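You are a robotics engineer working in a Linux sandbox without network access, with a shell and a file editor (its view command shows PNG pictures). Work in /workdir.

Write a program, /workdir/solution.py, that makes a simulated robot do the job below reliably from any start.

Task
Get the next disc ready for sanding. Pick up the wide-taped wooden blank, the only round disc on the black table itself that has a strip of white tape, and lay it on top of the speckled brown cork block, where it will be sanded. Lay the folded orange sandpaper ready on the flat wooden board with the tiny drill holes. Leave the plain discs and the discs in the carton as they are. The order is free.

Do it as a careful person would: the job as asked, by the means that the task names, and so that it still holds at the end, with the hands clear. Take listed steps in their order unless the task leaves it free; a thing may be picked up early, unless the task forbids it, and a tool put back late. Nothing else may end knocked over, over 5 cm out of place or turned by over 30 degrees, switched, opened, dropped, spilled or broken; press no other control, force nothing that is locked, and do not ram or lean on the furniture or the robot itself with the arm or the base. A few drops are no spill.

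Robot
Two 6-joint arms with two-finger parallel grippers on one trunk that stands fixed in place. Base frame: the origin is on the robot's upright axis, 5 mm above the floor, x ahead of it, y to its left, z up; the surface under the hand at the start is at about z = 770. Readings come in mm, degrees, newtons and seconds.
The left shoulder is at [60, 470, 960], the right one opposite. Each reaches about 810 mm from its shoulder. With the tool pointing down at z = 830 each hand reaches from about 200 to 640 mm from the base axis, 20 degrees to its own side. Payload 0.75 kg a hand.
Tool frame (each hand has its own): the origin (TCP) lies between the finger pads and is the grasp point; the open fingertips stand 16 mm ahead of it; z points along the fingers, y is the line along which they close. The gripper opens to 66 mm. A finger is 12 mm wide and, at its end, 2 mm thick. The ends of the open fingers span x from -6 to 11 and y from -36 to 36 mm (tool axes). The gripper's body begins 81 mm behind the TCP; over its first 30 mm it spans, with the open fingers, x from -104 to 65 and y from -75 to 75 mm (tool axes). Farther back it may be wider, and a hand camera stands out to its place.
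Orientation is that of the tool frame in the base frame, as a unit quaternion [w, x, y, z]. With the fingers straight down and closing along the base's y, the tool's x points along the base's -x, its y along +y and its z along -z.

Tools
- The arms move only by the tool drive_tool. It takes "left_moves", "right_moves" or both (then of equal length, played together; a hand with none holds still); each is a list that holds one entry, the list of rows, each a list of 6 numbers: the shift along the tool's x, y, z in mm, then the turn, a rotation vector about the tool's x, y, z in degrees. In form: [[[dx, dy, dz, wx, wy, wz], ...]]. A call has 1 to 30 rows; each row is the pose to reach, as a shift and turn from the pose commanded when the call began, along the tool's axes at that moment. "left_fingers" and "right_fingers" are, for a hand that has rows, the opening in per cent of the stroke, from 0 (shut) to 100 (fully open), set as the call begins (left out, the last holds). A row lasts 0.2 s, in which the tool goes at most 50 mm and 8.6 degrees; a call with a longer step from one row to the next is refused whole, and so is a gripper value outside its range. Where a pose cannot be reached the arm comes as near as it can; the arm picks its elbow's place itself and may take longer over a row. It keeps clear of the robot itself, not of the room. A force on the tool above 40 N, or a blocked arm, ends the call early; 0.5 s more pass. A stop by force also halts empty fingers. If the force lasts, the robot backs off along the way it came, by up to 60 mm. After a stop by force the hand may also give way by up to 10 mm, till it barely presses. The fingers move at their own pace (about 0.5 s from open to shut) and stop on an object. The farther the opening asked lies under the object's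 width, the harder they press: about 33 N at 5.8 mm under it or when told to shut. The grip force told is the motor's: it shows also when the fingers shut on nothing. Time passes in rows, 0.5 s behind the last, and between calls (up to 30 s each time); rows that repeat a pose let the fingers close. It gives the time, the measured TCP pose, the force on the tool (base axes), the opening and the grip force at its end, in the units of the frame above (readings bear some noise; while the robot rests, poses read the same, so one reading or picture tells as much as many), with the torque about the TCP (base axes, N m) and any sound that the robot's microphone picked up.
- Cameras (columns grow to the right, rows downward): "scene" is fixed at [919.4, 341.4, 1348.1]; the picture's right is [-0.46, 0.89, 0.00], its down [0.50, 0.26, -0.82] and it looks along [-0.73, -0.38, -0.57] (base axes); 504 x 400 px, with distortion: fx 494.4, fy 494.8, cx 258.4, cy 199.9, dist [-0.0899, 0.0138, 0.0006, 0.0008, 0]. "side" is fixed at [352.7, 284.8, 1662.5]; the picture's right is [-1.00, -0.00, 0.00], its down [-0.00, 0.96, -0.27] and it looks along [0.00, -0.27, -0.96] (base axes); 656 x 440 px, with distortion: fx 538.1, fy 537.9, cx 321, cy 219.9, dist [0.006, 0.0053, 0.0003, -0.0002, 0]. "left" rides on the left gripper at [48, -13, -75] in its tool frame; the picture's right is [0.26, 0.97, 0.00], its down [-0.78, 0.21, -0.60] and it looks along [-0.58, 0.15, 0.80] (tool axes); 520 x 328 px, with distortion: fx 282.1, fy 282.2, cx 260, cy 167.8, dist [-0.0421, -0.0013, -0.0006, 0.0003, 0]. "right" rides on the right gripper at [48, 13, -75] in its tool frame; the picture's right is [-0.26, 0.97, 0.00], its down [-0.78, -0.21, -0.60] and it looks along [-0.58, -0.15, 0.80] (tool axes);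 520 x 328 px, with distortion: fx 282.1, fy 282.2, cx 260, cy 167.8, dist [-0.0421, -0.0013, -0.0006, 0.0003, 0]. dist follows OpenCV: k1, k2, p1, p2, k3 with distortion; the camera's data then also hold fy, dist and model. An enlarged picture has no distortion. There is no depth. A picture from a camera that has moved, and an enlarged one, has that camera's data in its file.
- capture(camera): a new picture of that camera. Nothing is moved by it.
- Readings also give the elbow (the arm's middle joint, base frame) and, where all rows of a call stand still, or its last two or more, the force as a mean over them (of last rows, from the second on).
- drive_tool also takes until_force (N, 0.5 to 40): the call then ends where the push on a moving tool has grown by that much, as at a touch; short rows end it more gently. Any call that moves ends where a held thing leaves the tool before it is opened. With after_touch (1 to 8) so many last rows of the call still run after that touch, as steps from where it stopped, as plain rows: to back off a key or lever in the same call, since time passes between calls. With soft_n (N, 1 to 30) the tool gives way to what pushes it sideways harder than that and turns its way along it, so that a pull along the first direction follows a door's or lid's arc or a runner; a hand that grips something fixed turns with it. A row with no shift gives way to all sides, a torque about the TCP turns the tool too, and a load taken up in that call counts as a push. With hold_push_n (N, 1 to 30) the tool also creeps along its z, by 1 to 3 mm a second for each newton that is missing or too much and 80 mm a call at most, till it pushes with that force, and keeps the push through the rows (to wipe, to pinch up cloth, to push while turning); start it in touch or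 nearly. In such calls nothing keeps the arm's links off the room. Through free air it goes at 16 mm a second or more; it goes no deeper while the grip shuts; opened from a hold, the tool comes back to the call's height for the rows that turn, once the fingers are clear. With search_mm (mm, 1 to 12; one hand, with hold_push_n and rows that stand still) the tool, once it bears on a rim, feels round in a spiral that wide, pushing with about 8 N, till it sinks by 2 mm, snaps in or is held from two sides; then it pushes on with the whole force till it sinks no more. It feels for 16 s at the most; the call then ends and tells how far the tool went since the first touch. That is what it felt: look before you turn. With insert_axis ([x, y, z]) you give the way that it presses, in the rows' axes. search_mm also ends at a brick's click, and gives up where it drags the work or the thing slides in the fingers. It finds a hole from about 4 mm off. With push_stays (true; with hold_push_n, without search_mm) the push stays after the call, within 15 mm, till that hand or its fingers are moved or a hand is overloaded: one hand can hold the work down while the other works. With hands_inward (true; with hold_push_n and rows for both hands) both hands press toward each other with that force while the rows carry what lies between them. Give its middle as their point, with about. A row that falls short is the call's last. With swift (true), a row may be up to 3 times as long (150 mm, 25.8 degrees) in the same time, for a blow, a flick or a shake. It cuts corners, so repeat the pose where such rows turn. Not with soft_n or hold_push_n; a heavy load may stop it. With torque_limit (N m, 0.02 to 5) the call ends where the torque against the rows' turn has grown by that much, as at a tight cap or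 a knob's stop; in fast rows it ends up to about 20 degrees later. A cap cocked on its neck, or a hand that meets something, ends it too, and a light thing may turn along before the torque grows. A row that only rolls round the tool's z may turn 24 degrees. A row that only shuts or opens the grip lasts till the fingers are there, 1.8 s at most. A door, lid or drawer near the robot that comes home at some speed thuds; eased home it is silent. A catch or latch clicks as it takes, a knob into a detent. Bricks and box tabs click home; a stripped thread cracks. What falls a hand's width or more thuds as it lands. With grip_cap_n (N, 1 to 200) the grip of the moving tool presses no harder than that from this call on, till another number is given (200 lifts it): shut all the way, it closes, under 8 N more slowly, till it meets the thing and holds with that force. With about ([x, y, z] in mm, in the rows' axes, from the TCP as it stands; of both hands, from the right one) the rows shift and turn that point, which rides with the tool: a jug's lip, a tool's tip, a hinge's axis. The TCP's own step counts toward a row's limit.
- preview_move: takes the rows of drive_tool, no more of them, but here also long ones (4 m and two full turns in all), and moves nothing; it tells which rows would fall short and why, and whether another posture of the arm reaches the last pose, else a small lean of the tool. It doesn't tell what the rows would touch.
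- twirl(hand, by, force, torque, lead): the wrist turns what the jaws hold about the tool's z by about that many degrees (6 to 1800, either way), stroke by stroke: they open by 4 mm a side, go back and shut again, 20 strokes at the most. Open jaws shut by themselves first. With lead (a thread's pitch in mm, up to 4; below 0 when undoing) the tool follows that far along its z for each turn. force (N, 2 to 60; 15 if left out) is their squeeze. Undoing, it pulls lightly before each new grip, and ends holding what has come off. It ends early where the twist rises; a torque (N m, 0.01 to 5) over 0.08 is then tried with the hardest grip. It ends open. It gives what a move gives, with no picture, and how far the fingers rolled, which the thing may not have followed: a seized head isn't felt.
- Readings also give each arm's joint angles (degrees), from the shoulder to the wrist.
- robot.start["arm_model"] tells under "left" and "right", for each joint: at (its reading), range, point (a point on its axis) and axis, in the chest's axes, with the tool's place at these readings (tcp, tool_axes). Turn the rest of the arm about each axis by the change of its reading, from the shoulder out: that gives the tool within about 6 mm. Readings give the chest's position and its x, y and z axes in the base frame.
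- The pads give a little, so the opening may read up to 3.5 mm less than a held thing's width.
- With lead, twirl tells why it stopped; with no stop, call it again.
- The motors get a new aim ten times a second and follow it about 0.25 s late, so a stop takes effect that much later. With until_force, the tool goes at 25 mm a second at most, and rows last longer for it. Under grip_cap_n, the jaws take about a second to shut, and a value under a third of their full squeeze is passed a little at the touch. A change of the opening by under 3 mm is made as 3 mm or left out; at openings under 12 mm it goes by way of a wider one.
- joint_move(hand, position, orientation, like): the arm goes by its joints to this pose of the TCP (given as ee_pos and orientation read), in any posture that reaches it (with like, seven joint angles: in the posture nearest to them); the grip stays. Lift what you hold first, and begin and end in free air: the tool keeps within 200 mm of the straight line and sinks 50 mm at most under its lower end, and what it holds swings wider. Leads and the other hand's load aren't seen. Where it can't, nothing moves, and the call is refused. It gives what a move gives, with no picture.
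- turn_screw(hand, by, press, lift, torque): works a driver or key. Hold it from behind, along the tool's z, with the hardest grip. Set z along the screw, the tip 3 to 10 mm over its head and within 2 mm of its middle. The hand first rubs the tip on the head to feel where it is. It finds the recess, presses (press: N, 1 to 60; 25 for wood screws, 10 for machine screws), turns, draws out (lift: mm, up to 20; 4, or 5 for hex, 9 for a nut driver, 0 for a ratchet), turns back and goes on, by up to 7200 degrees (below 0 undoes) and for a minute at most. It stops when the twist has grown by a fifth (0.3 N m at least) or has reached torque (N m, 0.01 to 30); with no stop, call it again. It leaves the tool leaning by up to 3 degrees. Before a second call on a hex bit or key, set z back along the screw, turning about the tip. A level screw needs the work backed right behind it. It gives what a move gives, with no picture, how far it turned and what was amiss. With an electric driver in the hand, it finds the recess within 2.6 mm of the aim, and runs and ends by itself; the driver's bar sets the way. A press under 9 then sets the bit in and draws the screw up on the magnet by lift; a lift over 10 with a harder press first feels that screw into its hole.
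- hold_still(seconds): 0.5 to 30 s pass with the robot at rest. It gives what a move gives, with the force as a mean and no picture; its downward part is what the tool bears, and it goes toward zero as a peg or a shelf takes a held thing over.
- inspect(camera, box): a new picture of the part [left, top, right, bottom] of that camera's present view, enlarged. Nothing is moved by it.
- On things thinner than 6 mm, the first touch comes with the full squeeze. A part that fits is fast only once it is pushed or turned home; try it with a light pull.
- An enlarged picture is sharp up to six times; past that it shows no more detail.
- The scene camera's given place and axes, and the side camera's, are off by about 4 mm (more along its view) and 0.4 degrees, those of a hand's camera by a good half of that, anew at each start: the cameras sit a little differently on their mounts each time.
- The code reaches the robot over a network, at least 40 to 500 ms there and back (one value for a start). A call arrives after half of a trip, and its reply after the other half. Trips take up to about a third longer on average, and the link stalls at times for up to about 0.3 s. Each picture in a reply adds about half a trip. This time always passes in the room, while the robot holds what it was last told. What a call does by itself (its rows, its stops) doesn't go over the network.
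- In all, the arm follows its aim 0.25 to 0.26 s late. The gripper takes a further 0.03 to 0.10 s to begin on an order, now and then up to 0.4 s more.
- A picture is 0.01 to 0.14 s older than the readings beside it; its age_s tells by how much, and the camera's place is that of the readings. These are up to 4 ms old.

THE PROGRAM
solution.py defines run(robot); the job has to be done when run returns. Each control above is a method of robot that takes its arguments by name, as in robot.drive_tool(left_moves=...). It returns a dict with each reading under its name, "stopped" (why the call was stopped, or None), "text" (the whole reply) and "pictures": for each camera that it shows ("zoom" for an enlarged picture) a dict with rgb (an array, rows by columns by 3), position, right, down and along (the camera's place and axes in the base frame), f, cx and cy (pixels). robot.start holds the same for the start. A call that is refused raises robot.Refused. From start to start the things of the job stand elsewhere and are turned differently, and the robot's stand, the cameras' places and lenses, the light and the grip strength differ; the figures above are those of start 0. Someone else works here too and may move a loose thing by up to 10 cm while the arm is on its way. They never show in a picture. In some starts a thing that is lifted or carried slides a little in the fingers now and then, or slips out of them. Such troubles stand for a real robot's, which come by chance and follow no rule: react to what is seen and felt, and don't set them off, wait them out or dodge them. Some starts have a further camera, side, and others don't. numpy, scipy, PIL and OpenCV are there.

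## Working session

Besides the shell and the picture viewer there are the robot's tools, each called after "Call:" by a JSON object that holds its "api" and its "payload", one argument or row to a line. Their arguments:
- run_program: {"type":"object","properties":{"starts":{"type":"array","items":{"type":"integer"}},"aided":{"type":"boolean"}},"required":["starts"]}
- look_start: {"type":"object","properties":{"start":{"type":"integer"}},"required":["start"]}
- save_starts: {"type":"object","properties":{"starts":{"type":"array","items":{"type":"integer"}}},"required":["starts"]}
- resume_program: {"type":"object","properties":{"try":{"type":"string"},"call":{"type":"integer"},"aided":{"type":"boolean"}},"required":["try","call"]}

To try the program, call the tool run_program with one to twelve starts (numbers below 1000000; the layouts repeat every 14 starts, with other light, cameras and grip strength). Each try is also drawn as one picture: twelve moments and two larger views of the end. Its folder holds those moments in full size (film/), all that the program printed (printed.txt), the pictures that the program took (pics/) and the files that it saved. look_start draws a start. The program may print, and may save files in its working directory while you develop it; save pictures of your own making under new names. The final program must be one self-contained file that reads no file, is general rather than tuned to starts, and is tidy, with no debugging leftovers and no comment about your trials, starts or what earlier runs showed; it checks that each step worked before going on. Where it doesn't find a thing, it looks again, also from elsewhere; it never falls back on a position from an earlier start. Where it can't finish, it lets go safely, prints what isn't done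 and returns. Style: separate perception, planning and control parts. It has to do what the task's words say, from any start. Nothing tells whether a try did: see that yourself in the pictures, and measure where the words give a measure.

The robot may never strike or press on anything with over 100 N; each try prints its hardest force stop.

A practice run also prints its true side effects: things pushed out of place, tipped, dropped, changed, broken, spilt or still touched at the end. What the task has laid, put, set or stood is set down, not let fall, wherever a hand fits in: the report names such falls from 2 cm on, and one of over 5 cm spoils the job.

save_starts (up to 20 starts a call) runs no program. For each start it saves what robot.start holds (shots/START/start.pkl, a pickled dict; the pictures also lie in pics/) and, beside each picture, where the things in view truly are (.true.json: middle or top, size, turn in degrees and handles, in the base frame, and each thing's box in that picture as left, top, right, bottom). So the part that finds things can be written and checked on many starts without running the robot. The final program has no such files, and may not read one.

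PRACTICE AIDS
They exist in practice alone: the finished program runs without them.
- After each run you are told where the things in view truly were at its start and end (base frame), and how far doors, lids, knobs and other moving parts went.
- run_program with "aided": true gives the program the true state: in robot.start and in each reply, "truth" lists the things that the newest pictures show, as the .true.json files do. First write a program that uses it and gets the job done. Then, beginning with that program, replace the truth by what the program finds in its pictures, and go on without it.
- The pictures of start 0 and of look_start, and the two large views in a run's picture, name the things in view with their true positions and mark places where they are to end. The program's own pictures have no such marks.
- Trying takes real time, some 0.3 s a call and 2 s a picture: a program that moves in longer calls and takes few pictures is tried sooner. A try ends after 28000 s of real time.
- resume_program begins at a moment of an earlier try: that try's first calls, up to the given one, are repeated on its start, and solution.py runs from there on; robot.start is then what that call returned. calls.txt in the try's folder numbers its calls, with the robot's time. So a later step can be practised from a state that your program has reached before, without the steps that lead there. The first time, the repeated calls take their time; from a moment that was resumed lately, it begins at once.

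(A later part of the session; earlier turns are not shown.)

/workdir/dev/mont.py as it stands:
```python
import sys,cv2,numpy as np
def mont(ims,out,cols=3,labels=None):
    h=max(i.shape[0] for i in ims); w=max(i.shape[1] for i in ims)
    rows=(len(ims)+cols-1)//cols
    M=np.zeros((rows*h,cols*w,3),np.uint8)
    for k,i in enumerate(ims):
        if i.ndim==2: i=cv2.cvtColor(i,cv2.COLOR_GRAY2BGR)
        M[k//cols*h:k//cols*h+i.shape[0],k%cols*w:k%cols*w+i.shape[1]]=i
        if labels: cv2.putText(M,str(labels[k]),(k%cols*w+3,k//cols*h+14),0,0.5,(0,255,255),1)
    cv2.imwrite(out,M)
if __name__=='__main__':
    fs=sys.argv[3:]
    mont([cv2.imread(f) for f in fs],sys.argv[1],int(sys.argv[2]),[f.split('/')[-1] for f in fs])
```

```bash
cd /workdir && wc -l src/*.py && cat src/p0_head.py src/p1_see.py
```

```text
  149 src/p0_head.py
  586 src/p1_see.py
  366 src/p2_plan.py
  415 src/p3_ctrl.py
 1516 total
"""Lay the taped disc on the cork block and the folded sandpaper on the drilled board.

Perception fits the known shapes to the pictures, planning picks an arm and a grasp that keep
clear of everything seen, and control carries the plan out under the hand's camera, checking
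each step. Lengths are in mm and angles in degrees, in the base frame unless said otherwise.
"""
import copy
from dataclasses import dataclass, field, replace
from functools import lru_cache
from itertools import product

import cv2
import numpy as np
from scipy import ndimage
from scipy.signal import find_peaks
from scipy.spatial.transform import Rotation

# ---------------------------------------------------------------------------------------------
# Geometry
# ---------------------------------------------------------------------------------------------

UP = np.array([0.0, 0.0, 1.0])


def unit(vector):
    vector = np.asarray(vector, float)
    return vector / np.linalg.norm(vector, axis=-1, keepdims=True)


def turn(vector):
    """The rotation matrix of a rotation vector."""
    return cv2.Rodrigues(np.radians(np.asarray(vector, float)))[0]


def turn_vector(matrix):
    return Rotation.from_matrix(matrix).as_rotvec(degrees=True)


def heading(angle):
    """The level unit vector at this angle from the x axis."""
    return np.array([np.cos(np.radians(angle)), np.sin(np.radians(angle)), 0.0])


def bearing(vector):
    return np.degrees(np.arctan2(vector[1], vector[0]))


def wrapped(angle, period=360.0):
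    return (angle + period / 2) % period - period / 2


@dataclass(frozen=True, eq=False)
class Pose:
    """A frame: its origin, and its axes as the columns of a matrix."""
    at: np.ndarray
    axes: np.ndarray

    @staticmethod
    def upright(at, yaw=0.0):
        return Pose(np.asarray(at, float), turn(UP * yaw))

    @property
    def yaw(self):
        return bearing(self.axes[:, 0])

    @property
    def leans(self):
        return self.axes[2, 2] < 0.995

    def __call__(self, points):
        return np.asarray(points, float) @ self.axes.T + self.at

    def __matmul__(self, other):
        return Pose(self(other.at), self.axes @ other.axes)

    def inverse(self):
        return Pose(-self.at @ self.axes, self.axes.T)

    def shifted(self, shift):
        return Pose(self.at + shift, self.axes)

    def turned(self, vector, about):
        matrix = turn(vector)
        return Pose(about + matrix @ (self.at - about), matrix @ self.axes)

    def toward(self, other, share):
        swing = turn_vector(other.axes @ self.axes.T)
        return Pose(self.at + share * (other.at - self.at), turn(share * swing) @ self.axes)

    def gap(self, other):
        """The distance and the angle to another pose."""
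        return (np.linalg.norm(other.at - self.at),
                np.linalg.norm(turn_vector(other.axes @ self.axes.T)))


ORIGIN = Pose.upright((0, 0, 0))


@dataclass(frozen=True, eq=False)
class Shape:
    """A kind of thing: convex parts about the middle of its foot, and the colour it shows in."""
    name: str
    parts: tuple
    colour: str
    period: float  # it looks the same after this turn; 0 for a round thing

    @property
    def corners(self):
        return np.vstack(self.parts)

    @property
    def height(self):
        return self.corners[:, 2].max()


def box(*spans):
    """The corners of a box with these spans along x, y and z."""
    return np.array(list(product(*spans)), float)


def padded(solid, margin):
    return (solid[:, None] + box(*[(-margin, margin)] * 3)).reshape(-1, 3)


def block(length, width, height, bevel=0.0):
    spans = np.array([(-length / 2, length / 2), (-width / 2, width / 2), (0, height)])
    return np.unique(np.vstack([box(*(spans + np.outer(cut, (bevel, -bevel))))
                                for cut in 1 - np.eye(3)]), axis=0)


def sheet(*section):
    return np.array([(x, y, z) for x in (-PAPER_LENGTH / 2, PAPER_LENGTH / 2) for y, z in section])


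DISC_WIDTH = 50.0
PAPER_LENGTH = 64.8  # along its fold, which is its x; it gapes toward its y
PAPER_BEND = (-22.7, 10.9)  # y and z where the raised leaf leaves the fold
PAPER_LIP = (16.3, 31.3)  # y and z of that leaf's free edge
LEAF_SLOPE = unit(np.r_[0, np.subtract(PAPER_LIP, PAPER_BEND)])
LEAF_NORMAL = np.cross((1, 0, 0), LEAF_SLOPE)

DISC = Shape("taped disc", (np.array([DISC_WIDTH / 2 * heading(a) + z * UP
                                      for a in range(0, 360, 10) for z in (0.5, 3)]),), "pale", 0)
PLAIN_DISC = replace(DISC, name="plain disc")
CORK = Shape("cork block", (block(110, 62.5, 29.5, bevel=2),), "warm", 180)
BOARD = Shape("drilled board", (block(130, 90, 18.5),), "warm", 180)
CARTON = Shape("carton", (block(206, 102, 134),), "pale", 180)
PAPER = Shape("sandpaper", (sheet((24.8, 0), (-21, 0), (-24.9, 5.5)),
                            sheet((-24.9, 5.5), PAPER_BEND, PAPER_LIP)), "orange", 360)


# ---------------------------------------------------------------------------------------------
# Perception
# ---------------------------------------------------------------------------------------------

WORK_AREA = np.array([[200.0, -420.0], [720.0, 420.0]])
TABLE_GUESS = 772.0
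LEEWAY = (15, 15, 9, 3.5, 3.5, 3.5)  # how far a camera may be off, along and about x, y and z
EDGE_LEVEL = {"warm": 0.5, "pale": 0.7, "orange": 0.9, "paler": 0.9}


def grid(area, step, z):
    """Points on a level rectangle, x down the rows and y along the columns."""
    x, y = np.meshgrid(*(np.arange(area[0][i], area[1][i], step) for i in (0, 1)), indexing="ij")
    return np.dstack([x, y, np.full_like(x, z)])


def square(middle, half):
    return np.array([middle[:2] - half, middle[:2] + half])


def grown(mask, pixels):
    size = 2 * int(round(pixels)) + 1
    return cv2.dilate(mask.astype(np.uint8),
                      cv2.getStructuringElement(cv2.MORPH_ELLIPSE, (size, size))) > 0


def hull_mask(size, outlines):
    """The union of the convex hulls of some sets of pixel places."""
    mask = np.zeros(size, np.uint8)
    for places in outlines:
        hull = cv2.convexHull(np.round(np.clip(places, -2e4, 2e4) * 8).astype(np.int32))
        cv2.fillConvexPoly(mask, hull, 1, shift=3)
    return mask > 0


class View:
    """A picture without distortion, its camera, and colour maps that pass 1 on the things."""

    def __init__(self, picture, table_z, screens=()):
        self.pose = Pose(np.array(picture["position"], float), Rotation.from_matrix(
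            np.array([picture["right"], picture["down"], picture["along"]]).T).as_matrix())
        self.focal = np.array([picture["f"], picture.get("fy", picture["f"])], float)
        self.centre = np.array([picture["cx"], picture["cy"]], float) - 0.5
        rgb = np.asarray(picture["rgb"], np.float32)
        self.size = rgb.shape[:2]
        if "dist" in picture:
            lens = np.array([[self.focal[0], 0, self.centre[0]],
                             [0, self.focal[1], self.centre[1]], [0, 0, 1]])
            maps = cv2.initUndistortRectifyMap(lens, np.array(picture["dist"], float), None, lens,
                                               self.size[::-1], cv2.CV_32FC1)
            rgb = cv2.remap(rgb, *maps, cv2.INTER_LINEAR, borderMode=cv2.BORDER_REPLICATE)
        self.blind = grown(self.mask(screens) | picture.get("blank", False), 6)
        self.maps = self._colour_maps(cv2.GaussianBlur(rgb, (0, 0), 0.7), table_z)

    def _colour_maps(self, rgb, table_z):
        """Colours are taken against the table's, which cancels the camera's cast and exposure."""
        places = self.project(grid(WORK_AREA, 6, table_z).reshape(-1, 3))
        samples = self.sample(rgb, places[self.shows(places)])
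        if len(samples) < 50:
            samples = rgb[~self.blind]
        tint = np.log((samples[:, 0] + 3) / (samples[:, 2] + 3))
        samples = samples[tint < np.percentile(tint, 8) + 0.3]
        level = samples.sum(axis=1)
        low, high = np.percentile(level, (15, 60))
        grey = np.median(samples[(level >= low) & (level <= min(high, 1.6 * low))], axis=0)
        red, green, blue = np.moveaxis(rgb / np.maximum(1.08 * grey, 1), 2, 0)
        warm = (red - blue) / np.sqrt(red + blue + 0.1)
        orange = ((red - green) / np.maximum(np.sqrt(red + green + 0.1), 0.4 * (red + green))
                  - 2 * np.maximum(blue - 0.9 * green, 0))
        return {"light": green, "blue": blue, "warm": warm / 0.25, "orange": orange / 0.43,
                "pale": (warm + 0.15 * np.maximum(green - 1, 0)) / 0.27}

    def hiding(self, mask):
        """The same view, blind to these of its pixels instead."""
        view = copy.copy(self)
        view.blind = mask
        return view

    def without(self, solids):
        return self.hiding(self.blind | grown(self.mask(solids), 2))

    def moved(self, motion):
        view = copy.copy(self)
        view.pose = motion @ self.pose
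        return view

    def project(self, points):
        local = (np.asarray(points) - self.pose.at) @ self.pose.axes
        return local[..., :2] / np.maximum(local[..., 2:], 1) * self.focal + self.centre

    def shadow(self, points, z):
        """Where the lines of sight through these points meet the level z."""
        rays = points - self.pose.at
        return self.pose.at + rays * (z - self.pose.at[2]) / np.minimum(rays[..., 2:], -1)

    def scale(self, point):
        """Pixels to a millimetre at this point."""
        return self.focal[0] / np.linalg.norm(point - self.pose.at)

    def mask(self, solids):
        ahead = [solid for solid in solids if self.pose.inverse()(solid)[:, 2].min() > 1]
        return hull_mask(self.size, [self.project(solid) for solid in ahead])

    @staticmethod
    def sample(image, places):
        where = [places[..., 1], places[..., 0]]
        if image.ndim == 3:
            return np.stack([View.sample(image[..., i], places) for i in range(3)], axis=-1)
        return ndimage.map_coordinates(image, where, order=int(image.dtype != bool), mode="nearest")

    def shows(self, places):
        within = np.all((places >= 1) & (places <= np.array(self.size[::-1]) - 2), axis=-1)
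        return within & ~self.sample(self.blind, places)

    def evidence(self, colour, points):
        """+1 where the points show this colour, -1 where they do not, 0 where they are unseen."""
        places = self.project(points)
        return np.clip(4 * (self.sample(self.maps[colour], places) - 1), -1, 1) * self.shows(places)

    def grooves(self):
        """A map of the thin dark lines on the bare table."""
        if "groove" not in self.maps:
            shade = np.log(self.maps["light"] + 0.15)
            groove = cv2.morphologyEx(shade, cv2.MORPH_BLACKHAT, np.ones((11, 11), np.uint8))
            groove[grown(self.blind | (self.maps["pale"] > 1), 5)] = 0
            self.maps["groove"] = cv2.GaussianBlur(groove, (0, 0), 1.2)
        return self.maps["groove"]


def search(view, shape, z, area, step=3.0, tile=120.0):
    """Rough poses of a shape standing on the level z, those that best match its outline first."""
    spots = grid(area, step, z)
    best, best_yaw = np.full(spots.shape[:2], -9.0), np.zeros(spots.shape[:2])
    cells = int(tile / step)
    for i, j in product(range(0, len(spots), cells), range(0, spots.shape[1], cells)):
        part = np.s_[i:i + cells, j:j + cells]
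        first, last = spots[part][0, 0], spots[part][-1, -1]
        middle = (first + last) / 2
        if view.evidence(shape.colour, spots[part] + UP * shape.height / 3).max() <= 0:
            continue
        for yaw in np.arange(0, shape.period or 1, 10.0):
            shadows = [(view.shadow(Pose.upright(middle, yaw)(p), z) - middle)[:, :2] / step
                       for p in shape.parts]
            low = np.floor(np.vstack(shadows).min(axis=0).clip(-150)) - 4
            high = np.ceil(np.vstack(shadows).max(axis=0).clip(None, 150)) + 4
            body = hull_mask((high - low + 1).astype(int), [(s - low)[:, ::-1] for s in shadows])
            rim = grown(body, 3) & ~body
            patch = grid((first[:2] + low * step, last[:2] + (high + 0.5) * step), step, z)
            score = cv2.matchTemplate(view.evidence(shape.colour, patch).astype(np.float32),
                                      (body / body.sum() - rim / rim.sum()).astype(np.float32),
                                      cv2.TM_CCORR)
            best_yaw[part][score > best[part]] = yaw
            best[part] = np.maximum(best[part], score)
    peaks = np.argwhere((best == ndimage.maximum_filter(best, 9)) & (best > 0.6))
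    peaks = sorted(map(tuple, peaks), key=lambda peak: -best[peak])
    return [Pose.upright(spots[peak], best_yaw[peak]) for peak in peaks]


def locate(view, shape, pose, stray=42.0):
    """The shift across the line of sight that lays a thing on its colour in the picture."""
    scale = view.scale(pose.at)
    reach = int(stray * scale)
    size = tuple(side + 2 * reach for side in view.size)
    body = hull_mask(size, [view.project(pose(part)) + reach for part in shape.parts])
    pattern = 2.0 * body - grown(body, min(8 * scale, 16))
    evidence = np.clip(4 * (view.maps[shape.colour] - 1), -1, 1) * ~view.blind
    score = cv2.matchTemplate(pattern.astype(np.float32), evidence.astype(np.float32), cv2.TM_CCORR)
    rows, columns = reach - np.indices(score.shape)
    best = np.argmax(score - 0.1 * np.abs(score).max() * (rows ** 2 + columns ** 2) / reach ** 2)
    depth = view.pose.inverse()(pose.at)[2]
    return view.pose.axes[:, :2] @ (np.array([columns.flat[best], rows.flat[best]]) * depth / view.focal)


def outline(view, shape, pose):
    """Points on a thing's outline in this view, and the outward normals in the picture."""
    solids = [pose(part) for part in shape.parts]
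    places = [view.project(solid).astype(np.float32) for solid in solids]
    hulls = [cv2.convexHull(p, returnPoints=False).ravel() for p in places]
    rings = [p[hull] for p, hull in zip(places, hulls)]
    points, normals = [], []
    for solid, hull, ring in zip(solids, hulls, rings):
        sides = np.roll(ring, -1, axis=0) - ring
        ends = np.r_[0, np.cumsum(np.linalg.norm(sides, axis=1))]
        along = np.interp((np.arange(100) + 0.5) / 100 * ends[-1], ends, np.arange(len(ends)))
        side, share = along.astype(int), along[:, None] % 1
        point = (1 - share) * solid[hull[side]] + share * solid[np.roll(hull, -1)[side]]
        normal = unit(sides[side] @ [[0, -1], [1, 0]])
        free = [all(cv2.pointPolygonTest(other, tuple(place + out * way), False) < 0
                    for other in rings if other is not ring for out in (0.4, 3))
                for place, way in zip(view.project(point), normal)]
        points.append(point[free])
        normals.append(normal[free])
    return np.vstack(points), np.vstack(normals)


@dataclass
class Marks:
    """Points of a model, and where along given normals the picture shows them."""
< truncated lines 356-427 >
...tted)


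def judge(view, shape, pose, slack=1.2):
    """How well a thing at this pose agrees with the picture, to within slack."""
    points, normals = outline(view, shape, pose)
    shown = view.shows(view.project(points)).sum()
    found = trace(view, shape.colour, points, normals, max(slack * view.scale(pose.at), 1.5))
    return Sighting(pose, shown / max(len(points), 1), len(found.points) / max(shown, 1))


def find_seams(view, z):
    """The gaps between the table's planks: their common normal, and their places along it."""
    spots = grid(WORK_AREA, 1.5, z).reshape(-1, 3)
    places = view.project(spots)
    seen = view.shows(places)
    depth = np.minimum(view.sample(view.grooves(), places), 0.4) * seen
    dark = depth > 0.1

    def tally(angle, chosen, weights):
        cells = (spots[chosen] @ heading(angle) + 1000.5).astype(int)
        return ndimage.gaussian_filter1d(np.bincount(cells, weights[chosen], 2000), 1.2)

    angle = 0.0
    for span, step in ((90, 0.5), (0.5, 0.05)):
        angle = max(angle + np.arange(-span, span, step),
                    key=lambda a: np.sum(np.diff(tally(a, dark, depth)) ** 2))
    share = tally(angle, dark, depth) / (tally(angle, seen, seen) + 60)
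    peaks = find_peaks(share, prominence=0.3 * share.max(), distance=25)[0]
    near = peaks[:, None] + np.arange(-3, 4)
    return heading(angle), np.sum(near * share[near], axis=1) / share[near].sum(axis=1) - 1000


def seam_marks(view, scene, middle, radius, motion, reach):
    """Marks on the seams within a radius, which the motion takes to about where they show."""
    normal, offsets = scene.seams
    middle = np.r_[middle[:2], scene.table_z]
    along = np.cross(UP, normal)
    points = np.array([middle + (offset - middle @ normal) * normal + step * along
                       for offset in offsets for step in np.arange(-radius, radius, 5.0)])
    points = points.reshape(-1, 3)
    points = motion(points[np.linalg.norm(points - middle, axis=1) < radius])
    points = points[view.shows(view.project(points))]
    tangents = view.project(points + motion.axes @ along) - view.project(points)
    return trace(view, "groove", points, unit(tangents @ [[0, -1], [1, 0]]), reach)


@dataclass
class Scene:
    """What stands on the table, in the frame of the first survey."""
    table_z: float = TABLE_GUESS
    things: dict = field(default_factory=dict)
    plain_discs: list = field(default_factory=list)
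    seams: tuple = (heading(0), ())
    clutter: np.ndarray = field(default_factory=lambda: np.zeros((0, 3)))

    def items(self):
        return list(self.things.items()) + [(PLAIN_DISC, pose) for pose in self.plain_discs]

    def solids(self):
        return [pose(shape.corners) for shape, pose in self.items()]

    def without(self, shape):
        return replace(self, things={s: pose for s, pose in self.things.items() if s is not shape})

    def blocks(self):
        return [shape for shape in (CORK, BOARD) if shape in self.things]

    def base_of(self, pose):
        """The block on whose top a thing at this pose lies, if any."""
        return next((base for base in self.blocks() if not pose.leans
                     and pose.at[2] > self.table_z + base.height - 5
                     and self.inset(base, pose) > -3), None)

    def inset(self, base, pose):
        """How far the middle of a thing lies within the edges of a block."""
        local = self.things[base].inverse()(pose.at)
        return np.min(base.corners.max(axis=0)[:2] - np.abs(local[:2]))


def top_samples(view, colour, shape, pose):
    """A colour map's values, a millimetre apart, on the seen part of a thing's top."""
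    spots = grid((0.85 * shape.corners.min(axis=0), 0.85 * shape.corners.max(axis=0)), 1.0,
                 shape.height)
    places = view.project(pose(spots))
    seen = view.shows(places)
    if not shape.period:
        seen &= np.linalg.norm(spots[..., :2], axis=2) < 0.85 * DISC_WIDTH / 2
    return view.sample(view.maps[colour], places), seen


def is_speckled(view, shape, pose):
    light, seen = top_samples(view, "light", shape, pose)
    light = ndimage.gaussian_filter(light, 0.6)
    grain = np.abs(light / np.maximum(ndimage.median_filter(light, 9), 0.1) - 1)
    return seen.any() and np.median(grain[seen]) > 0.018


def is_taped(view, pose):
    warm, seen = top_samples(view, "warm", DISC, pose)
    light = top_samples(view, "light", DISC, pose)[0]
    if seen.sum() < 500:
        return False
    warm, light = warm[seen], light[seen]
    return np.mean((warm < 0.55 * np.percentile(warm, 80)) & (light > 0.9 * np.median(light))) > 0.18


def guise(view, scene, shape, pose):
    """The shape with the colour that tells it from what it lies on."""
    base = scene.base_of(pose)
    if shape is not DISC or base is None:
        return shape
    blue, seen = top_samples(view, "blue", base, scene.things[base])
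    if not seen.any():
        return shape
    ground = np.percentile(ndimage.gaussian_filter(blue, 2)[seen], 35)
    smooth = cv2.GaussianBlur(view.maps["blue"], (0, 0), 0.6 * view.scale(pose.at))
    view.maps["paler"] = 4 * (smooth / ground - 1)
    return replace(shape, colour="paler")


def sighted(view, scene, shape):
    """How well a known thing agrees with the picture, where its outline can be told from others."""
    pose = scene.things[shape]
    if shape is PAPER or scene.base_of(pose):
        others = [p(s.corners) for s, p in scene.things.items() if s is CARTON]
    else:
        others = scene.without(shape).solids()
    return judge(view.without(others), guise(view, scene, shape, pose), pose,
                 slack=4.5 if shape is CARTON or pose.leans else 2)


def register(view, scene, anchor):
    """The motion that takes the surveyed scene to where this view shows it, or None."""
    target = scene.things[anchor]
    items = [(guise(view, scene, shape, pose), pose) for shape, pose in scene.items()
             if shape is anchor or not (shape is CARTON or pose.leans or scene.base_of(pose))]
    look = guise(view, scene, anchor, target)
    results = []
    for shift, swing in product((locate(view, look, target), np.zeros(3)), (0, -4, 4)):
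        values = np.r_[shift, 0, 0, swing]
        for radius, reach in ((70, 24), (90, 20), (130, 16), (180, 12), (260, 8), (300, 5), (300, 3)):
            motion = motion_of(values, target.at)
            marks = Marks.joined(
                [trace(view, shape.colour, *outline(view, shape, motion @ pose), reach)
                 for shape, pose in items if np.linalg.norm(pose.at - target.at) < radius + 40]
                + [seam_marks(view, scene, target.at, radius, motion, reach)])
            marks.points = motion.inverse()(marks.points)
            values = adjust(view, marks, values, target.at, LEEWAY, 0.6 * reach)
        motion = motion_of(values, target.at)
        seen = sighted(view.moved(motion.inverse()), scene.without(CARTON), anchor)
        if (seen.shown > 0.15 and seen.match > 0.5 and np.linalg.norm(values[:3]) < 55
                and np.linalg.norm(values[3:]) < 11):
            results.append((np.sum(np.abs(marks.misses(view, motion)) < 1.5), motion))
    return max(results, key=lambda result: result[0])[1] if results else None


def aligned(view, scene):
    """The view, with its camera's pose corrected by the known things that it shows."""
    for anchor in sorted(scene.without(CARTON).things,
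                         key=lambda shape: -judge(view, shape, scene.things[shape]).shown):
        if motion := register(view, scene, anchor):
            return view.moved(motion.inverse())
    return view


def fit_paper(view, rough):
    """The folded sheet looks much alike from all sides: takes the turn that covers most orange."""
    orange = np.clip(4 * (view.maps["orange"] - 1), -1, 1) * ~view.blind
    fits = []
    for quarter in range(0, 360, 90):
        pose = Pose.upright(rough.at, rough.yaw + quarter)
        at = view.shadow(pose.at + locate(view, PAPER, pose), pose.at[2])
        fits.append(fit(view, PAPER, Pose(at, pose.axes)))
    return max(fits, key=lambda seen: orange[view.mask(map(seen.pose, PAPER.parts))].sum())


def sightings(view, shape, z, area, count, rise=0.0, reach=8.0):
    """Fits of the likeliest few places of a shape, the best matched first."""
    found = [fit_paper(view, pose) if shape is PAPER else fit(view, shape, pose, rise, reach)
             for pose in search(view, shape, z, area)[:count]]
    return sorted((s for s in found if s.shown > 0.25), key=lambda s: -s.match * (1 + s.shown))


def find_block(view, shape, z, rise=0.0):
    """The cork or the board: told by its outline, and by its speckles where that is not plain."""
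    for seen in sightings(view, shape, z, WORK_AREA, 8, rise):
        if seen.match * seen.shown > 0.85 or (seen.match > 0.55 and seen.shown > 0.5 and
                                              is_speckled(view, shape, seen.pose) == (shape is CORK)):
            return seen.pose
    return None


def find_level(view):
    """The table's height by the blocks' sizes, and the camera's shift along its view.

    Both change how large things look; the difference seen is shared out by how far each can be off.
    """
    poses = [find_block(view, shape, TABLE_GUESS, rise=25) for shape in (BOARD, CORK)]
    excess = np.mean([pose.at[2] for pose in poses if pose] or TABLE_GUESS) - TABLE_GUESS
    along = view.pose.axes[:, 2]
    return TABLE_GUESS + 0.4 * excess, -0.6 * excess * along / along[2]


def find_carton(view, scene):
    bare = view.without(scene.solids())
    found = sightings(bare, CARTON, scene.table_z, WORK_AREA + [[0, -60], [0, 60]], 8, reach=20)
    return next((s.pose for s in found if judge(bare, CARTON, s.pose, slack=4).match > 0.6), None)


def fit_leaning(view, shape, pose, z):
    """Settles a tilted pose on the outline seen, with its lowest point on the level z."""
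    for reach in (12, 6, 3):
        height = pose.at[2] - pose(shape.corners)[:, 2].min()
        seen = fit(view, shape, Pose(view.shadow(pose.at, z + height), pose.axes), 0, reach, 15)
        pose = seen.pose
    return seen


def propped(view, scene, shape, flat):
    """A sighting of a thing as lying flat, or as leaning on a block if that fits much better."""
    fits = []
    for prop in scene.blocks():
        if flat.match < 0.88 and -50 < scene.inset(prop, flat.pose) < 20:
            core = prop.corners.max(axis=0) - (25, 25, 0)
            local = scene.things[prop].inverse()(flat.pose.at)
            uphill = bearing(scene.things[prop](np.clip(local, -core, core)) - flat.pose.at)
            for aside, tilt in product((-30, 0, 30), (20, 42)):
                pose = flat.pose.turned(tilt * heading(uphill + aside - 90), flat.pose.at)
                seen = fit_leaning(view, shape, pose, scene.table_z)
                if seen.shown > 0.4 and seen.pose.axes[:, 2] @ heading(uphill) < -0.15:
                    fits.append(seen)
    return max(fits + [flat], key=lambda seen: seen.match + 0.12 * (seen is flat))


def find_flat(view, scene, shape):
    """Sightings of a flat shape on the blocks and on the table, the best at each place."""
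    bare = view if shape is PAPER else view.without(
        [pose(other.corners) for other, pose in scene.without(DISC).things.items()])
    rough = sightings(bare, shape, scene.table_z, WORK_AREA, 3 if shape is PAPER else 12)
    for base in scene.blocks():
        top = scene.things[base].shifted(UP * base.height)
        rough += [seen for seen in sightings(view, guise(view, scene, shape, top), top.at[2],
                                             square(top.at, 80), 2)
                  if scene.base_of(seen.pose) is base]
    found = []
    for seen in sorted((propped(bare, scene, shape, flat) for flat in rough),
                       key=lambda seen: -seen.match * (1 + seen.shown)):
        if seen.match > 0.45 and all(
                np.linalg.norm(view.shadow(other.pose.at, seen.pose.at[2]) - seen.pose.at) > 25
                for other in found):
            found.append(seen)
    return found


def find(view, scene, shape):
    """The pose of one of the job's things, or None if this view does not show it."""
    if shape is CARTON:
        return find_carton(view, scene)
    if shape in (CORK, BOARD):
        return find_block(view, shape, scene.table_z)
    return next((s.pose for s in find_flat(view, scene, shape)
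                 if shape is PAPER or is_taped(view, s.pose)), None)


def find_plain_discs(view, scene):
    return [s.pose for s in find_flat(view, scene, DISC)
            if s.match > 0.75 and s.shown > 0.55 and not is_taped(view, s.pose)]


def find_upturned_disc(view, scene):
    """The one disc that shows no tape and lies where no plain disc lay."""
    new = [pose for pose in find_plain_discs(view, scene)
           if all(pose.gap(old)[0] > DISC_WIDTH / 2 for old in scene.plain_discs)
           and np.all(np.linalg.norm(scene.clutter - pose.at, axis=1) > 10)]
    return new[0] if len(new) == 1 else None


def find_clutter(view, scene):
    """Spots of the table that something other than the known things covers."""
    spots = grid(WORK_AREA, 3.0, scene.table_z)
    known = grown(view.mask(scene.solids()), 6 * view.scale(spots.mean(axis=(0, 1))))
    covered = (view.evidence("warm", spots) == 1) & ~view.sample(known, view.project(spots))
    return spots[ndimage.binary_opening(covered, np.ones((5, 5)))]


def has_left(view, scene, shape):
    """Whether this view shows that a thing is no longer where it was."""
    seen = sighted(view, scene, shape)
    return seen.shown > 0.35 and seen.match < 0.45


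def has_stayed(view, scene, shape):
    """Whether this view, between the arm's parts too, shows that a thing is where it was."""
    seen = judge(view.hiding(np.zeros(view.size, bool)), shape, scene.things[shape], slack=1.5)
    return seen.shown * seen.match > 0.35


def stitched(tiles):
    """One picture from several enlargements of the same view."""
    focal = tiles[0]["f"]
    boxes = [(np.array([(0, 0), t["rgb"].shape[1::-1]]) - (t["cx"], t["cy"])) * focal / t["f"]
             for t in tiles]
    low, high = np.min(boxes, axis=(0, 1)), np.max(boxes, axis=(0, 1))
    size = tuple(int(side) for side in high - low)
    rgb, blank = np.zeros((*size[::-1], 3), np.uint8), np.ones(size[::-1], bool)
    for tile, (corner, far_corner) in zip(tiles, boxes):
        scale = focal / tile["f"]
        warp = np.c_[scale * np.eye(2), corner - low + (scale - 1) / 2]
        (left, top), (right, bottom) = np.round([corner - low, far_corner - low]).astype(int)
        part = np.s_[top:bottom, left:right]
        rgb[part] = cv2.warpAffine(np.asarray(tile["rgb"], np.uint8), warp, size,
                                   flags=cv2.INTER_CUBIC, borderMode=cv2.BORDER_REPLICATE)[part]
        blank[part] = False
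    return {**tiles[0], "rgb": rgb, "blank": blank, "cx": -low[0], "cy": -low[1]}
```

```bash
cd /workdir && cat dev/k4.py dev/inj.py dev/dbg.py dev/mk.sh; ls; ls runs 2>/dev/null | tail -30
```

```text
# every scene survey in logged aided runs against the truth
from dv import *
def truth_at(log,i,st):
    T={}
    for j in list(range(i,i+4)):
        for t in log[j][2].get('truth',[]):
            if t['name']=='scrap backing board' and 'top' not in t: continue
            T[t['name']]=t
    return T
def surveys(d):
    st,log=pickle.load(open(d+'/log.pkl','rb')); i=0
    while i<len(log)-3:
        if all(log[j][0]=='inspect' and log[j][1]['camera']=='scene' for j in range(i,i+4)):
            if log[i-1][0]=='joint_move': yield i,stitched([log[j][2]['pictures']['zoom'] for j in range(i,i+4)]),truth_at(log,i,st)
            i+=4
        else: i+=1
if __name__=='__main__':
  for d in sorted(sum((glob.glob('../runs/'+a) for a in sys.argv[1:]),[])):
    z=None; seen=set()
    for i,pic,T in surveys(d):
        key=tuple(tuple(np.round(np.array(T[k]['centre'])/4)) for k in('wide-taped wooden blank','folded sandpaper') if k in T)
        if key in seen: continue
        seen.add(key); t=time.time()
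        v=View(pic,z or TABLE_GUESS)
        if z is None: z,sh=find_level(v)
        v.pose=v.pose.shifted(sh); sc=Scene(z)
        for s in THINGS:
            if p:=find(v,sc,s): sc.things[s]=p
        out=[s.name for s in THINGS if s not in sc.things]
        off=sc.things[CORK].at+UP*15-T['sanding block']['centre'] if CORK in sc.things else 0
        if DISC in sc.things and 'wide-taped wooden blank' in T:
            p=sc.things[DISC]; e=p(UP*1.5)-off-T['wide-taped wooden blank']['centre']
            if p.leans or np.linalg.norm(e)>5: out.append(f"disc {e} n {p.axes[:,2]*57}")
        if PAPER in sc.things and 'folded sandpaper' in T:
            p=sc.things[PAPER]; C=np.array(T['folded sandpaper']['corners']); e=np.linalg.norm((p(sheet((24.8,0),PAPER_LIP))-off)[:,None]-C,axis=2).min(1)
            if p.leans or e.max()>8: out.append(f"paper {e} n {p.axes[:,2]*57}")
        if out: print(d[8:],i,*out,'%.1fs'%(time.time()-t))
        else: print('.',end='')

# ---- injected drops ----
_rng=None; _dropped=set(); _c0=Transfer._carry
INSET=(-22,2)
def _carry(self,goal):
    global _rng
    if _rng is None: _rng=np.random.default_rng(int(abs(self.arm.robot.start['left_ee_pos'][0])*1000))
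    if self.job in _dropped or self.lookout.scene.base_of(goal) is None: return _c0(self,goal)
    _dropped.add(self.job); want=_rng.uniform(*INSET)
    P=self._planner().carry(self.arm.tool,self.plan.grip,goal); self.arm.move(P[:1],8)
    fine=[(i,a.toward(b,u)) for i,(a,b) in enumerate(zip(P,P[1:])) for u in np.arange(.1,1.01,.1)]
    i,p=next((i,p) for i,p in fine if self.lookout.scene.inset(self.job.base,p@self.plan.grip.inverse())>want)
    self.arm.move(P[1:i+1]+[p],21); _say('INJECT drop',want); self.arm.set_fingers(self.job.release)
    if self.job.shape is PAPER: self.arm.move([stood_off(self.arm.tool,(25,0,0))],25)
    raise Setback('injected')
Transfer._carry=_carry


# ======== DEBUG WRAPPER ========
import pickle, time, traceback
_LOG=[]; _TXT=[]
np.set_printoptions(precision=1,suppress=True,linewidth=200)
def _say(*a): _TXT.append(' '.join(str(x) for x in a))
class _Rec:
    def __init__(s,r): s._r=r; s.start=r.start; s.Refused=r.Refused; s.n=0
    def __getattr__(s,name):
        f=getattr(s._r,name)
        def g(**kw):
            try: r=f(**kw)
            except s.Refused as e: _LOG.append((name,kw,None)); _say('   refused',name,e,kw if name=='joint_move' else ''); raise
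            s.n+=1; _LOG.append((name,kw,r))
            if r.get('stopped') or 'sound' in r['text'] or 'hear' in r['text']: _say('   #',s.n,name,'STOP',r.get('stopped'),[l for l in r['text'].split('\n') if not l.startswith(('left','right','chest','clock'))])
            return r
        return g
def _wrap(cls,name,after):
    f=getattr(cls,name)
    def g(self,*a,**k):
        t=time.process_time(); r=f(self,*a,**k); _say('#%d'%len(_LOG),name,after(self,r,*a,**k),'(%.1fs)'%(time.process_time()-t)); return r
    setattr(cls,name,g)
def _mv(s,r,poses,step,free=True):
    return f"{s.side} to {poses[-1].at} err {s.tool.at-poses[-1].at} rot {turn_vector(poses[-1].axes.T@s.tool.axes)} F {np.array(s.reading[s.side+'_wrist_force'])} w {s.width} t {s.reading['clock']}"
_wrap(Arm,'move',_mv)
_wrap(Arm,'set_fingers',lambda s,r,o:f"{o} -> {s.width} {s.reading[s.side+'_finger_force']} at {s.tool.at}")
_wrap(Lookout,'survey',lambda s,r,held=None:f"z {r.table_z:.1f} shift {s.scene_shift} "+' '.join(f"{k.name[:5]} {p.at} {p.yaw:.0f};" for k,p in r.items())+f' clutter {len(r.clutter)} seams {len(r.seams[1])}')
_wrap(Lookout,'orient',lambda s,r,arm,anchor,held=None:f"{anchor.name} {r} tool-read {arm.tool.at-arm.read_tool.at} rot {turn_vector(arm.error.axes)}")
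_wrap(Lookout,'watch',lambda s,r,anchor,held=None:f"{r}")
_wrap(Planner,'plan',lambda s,r,f:r and f"{s.job.shape.name} {r.side} cost {r.cost:.1f} az {bearing(r.grip.axes[:,2]) if s.job.shape is PAPER else r.grip.yaw:.0f} dip {-np.degrees(np.arcsin(r.grip.axes[2,2])):.0f} q {r.angles.round()} goal {r.goal.at} {r.goal.yaw:.0f}")
_hl=has_left
def has_left(view,scene,shape):
    r=_hl(view,scene,shape)
    if r: j=judge(view,shape,scene.things[shape],2); _say('   has_left',shape.name,'%.2f %.2f'%(j.shown,j.match))
    return r
_run=run
_print=print
def print(*a): _say(*a); _print(*a)
def run(robot):
    try: _run(_Rec(robot))
    except Exception as e: _say(traceback.format_exc()); _print("CRASH",repr(e))
    finally:
        pickle.dump((robot.start,_LOG),open('log.pkl','wb')); open('trace.txt','w').write('\n'.join(_TXT)+'\n')
#!/bin/bash
cd /workdir && cat src/p[0-9]*.py > dev/sol.py && cat dev/sol.py dev/dbg.py $@ > solution.py
python3 dev/lint.py dev/sol.py
dev
pics
runs
shots
solution.py
src
start0
008_start9
009_start0
009_start1
009_start3
009_start6
010_start6
011_start0
011_start1
011_start2
011_start3
011_start4
011_start5
012_start10
012_start11
012_start12
012_start13
012_start7
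012_start8
012_start9
013_start15041
013_start165046
013_start25042
013_start275047
013_start725052
013_start8
014_start16
014_start18
014_start19
014_start21
014_start24
```

```bash
cd /workdir && sed -n 200,282p src/p1_see.py; cat dev/dv.py
```

```text
    """Points of a model, and where along given normals the picture shows them."""
    points: np.ndarray
    normals: np.ndarray
    places: np.ndarray

    def misses(self, view, motion=ORIGIN):
        return np.sum((view.project(motion(self.points)) - self.places) * self.normals, axis=1)

    @staticmethod
    def joined(several):
        return Marks(*(np.vstack(column) for column in
                       zip(*((m.points, m.normals, m.places) for m in several))))


def trace(view, colour, points, normals, reach):
    """Finds, within reach pixels of each point, the end of a colour or the middle of a groove."""
    steps = np.arange(-reach - 3, reach + 3.1, 0.5)
    start = view.project(points)
    lines = start[:, None] + normals[:, None] * steps[:, None]
    if colour == "groove":
        strength = view.sample(view.grooves(), lines)
        fits = strength > 0.12
    else:
        profile = view.sample(view.maps[colour], lines)
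        strength = -ndimage.gaussian_filter1d(profile, 1.5, axis=1, order=1)
        inside, outside = np.roll(profile, 5, axis=1), np.roll(profile, -5, axis=1)
        fits = (inside > np.maximum(outside + 0.4, EDGE_LEVEL[colour])) & (outside < 1)
    fits &= ndimage.minimum_filter1d(view.shows(lines), 7, axis=1) & (np.abs(steps) <= reach)
    fits &= strength == ndimage.maximum_filter1d(strength, 3, axis=1)
    peak = np.argmax(fits * strength / (1 + (steps / reach) ** 2), axis=1)
    rows = np.flatnonzero(fits[np.arange(len(peak)), peak])
    before, top, after = (strength[rows, peak[rows] + i] for i in (-1, 0, 1))
    offset = steps[peak[rows]] + 0.25 * (after - before) / (2 * top - before - after + 1e-9)
    return Marks(points[rows], normals[rows], start[rows] + normals[rows] * offset[:, None])


def motion_of(values, pivot):
    """The rigid motion that turns about the pivot by values[3:] and shifts by values[:3]."""
    return ORIGIN.turned(values[3:], pivot).shifted(values[:3])


def adjust(view, marks, values, pivot, leeway, tolerance):
    """Robust least squares for the motion that lays the marks' points on their places."""
    leeway = np.maximum(leeway, 1e-4)
    for _ in range(4):
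        misses = marks.misses(view, motion_of(values, pivot))
        slopes = np.stack([marks.misses(view, motion_of(values + nudge, pivot)) - misses
                           for nudge in 0.01 * np.eye(6)], axis=1) / 0.01
        weighted = slopes.T * (0.05 / (1 + (misses / tolerance) ** 2) ** 2)
        values = values - np.linalg.solve(weighted @ slopes + np.diag(leeway ** -2.0),
                                          weighted @ misses + values / leeway ** 2)
    return values


@dataclass
class Sighting:
    pose: Pose
    shown: float  # share of the outline that is in view
    match: float  # share of that which lies on an edge in the picture


def fit(view, shape, pose, rise=0.0, reach=8.0, tilt=0.0):
    """Settles a rough pose on the outline seen; its height and tilt may change by about so much."""
    leeway = np.array([30, 30, rise, tilt, tilt, 30 if shape.period else 0], float)
    pixels = max(reach * view.scale(pose.at), 3)
    values, fitted = np.zeros(6), pose
    for share in (1, 0.7, 0.4, 0.2, 0.1):
        span = max(share * pixels, 3)
        marks = trace(view, shape.colour, *outline(view, shape, fitted), span)
        marks.points = motion_of(values, pose.at).inverse()(marks.points)
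        values = adjust(view, marks, values, pose.at, leeway, 0.6 * span)
        fitted = motion_of(values, pose.at) @ pose
    return judge(view, shape, fitted)


def judge(view, shape, pose, slack=1.2):
    """How well a thing at this pose agrees with the picture, to within slack."""
    points, normals = outline(view, shape, pose)
    shown = view.shows(view.project(points)).sum()
    found = trace(view, shape.colour, points, normals, max(slack * view.scale(pose.at), 1.5))
    return Sighting(pose, shown / max(len(points), 1), len(found.points) / max(shown, 1))


import pickle,json,glob,os,time,sys
from sol import *
from mont import mont
np.set_printoptions(precision=1,suppress=True,linewidth=200)
def tthings(s):
    T={}
    for f in glob.glob(f'/workdir/shots/{s}/pics/*.true.json'):
        for t in json.load(open(f))['things']:
            if t['name']=='scrap backing board' and 'top' not in t: continue
            T[t['name']]=t
    return tposes(T)
def tposes(T):
    o={}
    D=T['wide-taped wooden blank']; z=D['foot_top_z'][0]
    o[DISC]=Pose.upright([*D['centre'][:2],z])
    k=T['sanding block']; o[CORK]=Pose.upright([*k['centre'][:2],z],k['yaw'])
    b=T['scrap backing board']; o[BOARD]=Pose.upright([*b['top'][:2],z],b['yaw'])
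    p=T['folded sandpaper']; C=np.array(p['corners']); lo=C[np.argsort(C[:,2])]; v=lo[:2].mean(0)-lo[2:].mean(0)
    o[PAPER]=Pose.upright([*C.mean(0)[:2],z],bearing(v)-90)
    return o
def rpose(r,side):
    q=r[side+'_orientation']; return Pose(np.array(r[side+'_ee_pos'],float),Rotation.from_quat([*q[1:],q[0]]).as_matrix())
def show(view,items=(),marks=None):
    m=view.maps
    im=np.dstack([np.clip(m['light']*60,0,255),np.clip(m['light']*60+15*m['warm'],0,255),np.clip(m['light']*60+30*m['warm']+30*m['orange'],0,255)]).astype(np.uint8)
    im[view.blind]=im[view.blind]//2+np.array([50,0,0],np.uint8)
    im=np.ascontiguousarray(im)
    for sh,p in items:
        for u in view.project(outline(view,sh,p)[0]):
            if abs(u).max()<5000: cv2.circle(im,tuple(np.round(u).astype(int).tolist()),0,(0,255,0),-1)
    if marks is not None:
        for u in marks: cv2.circle(im,tuple(np.round(u).astype(int).tolist()),1,(0,0,255),-1)
    return im
```

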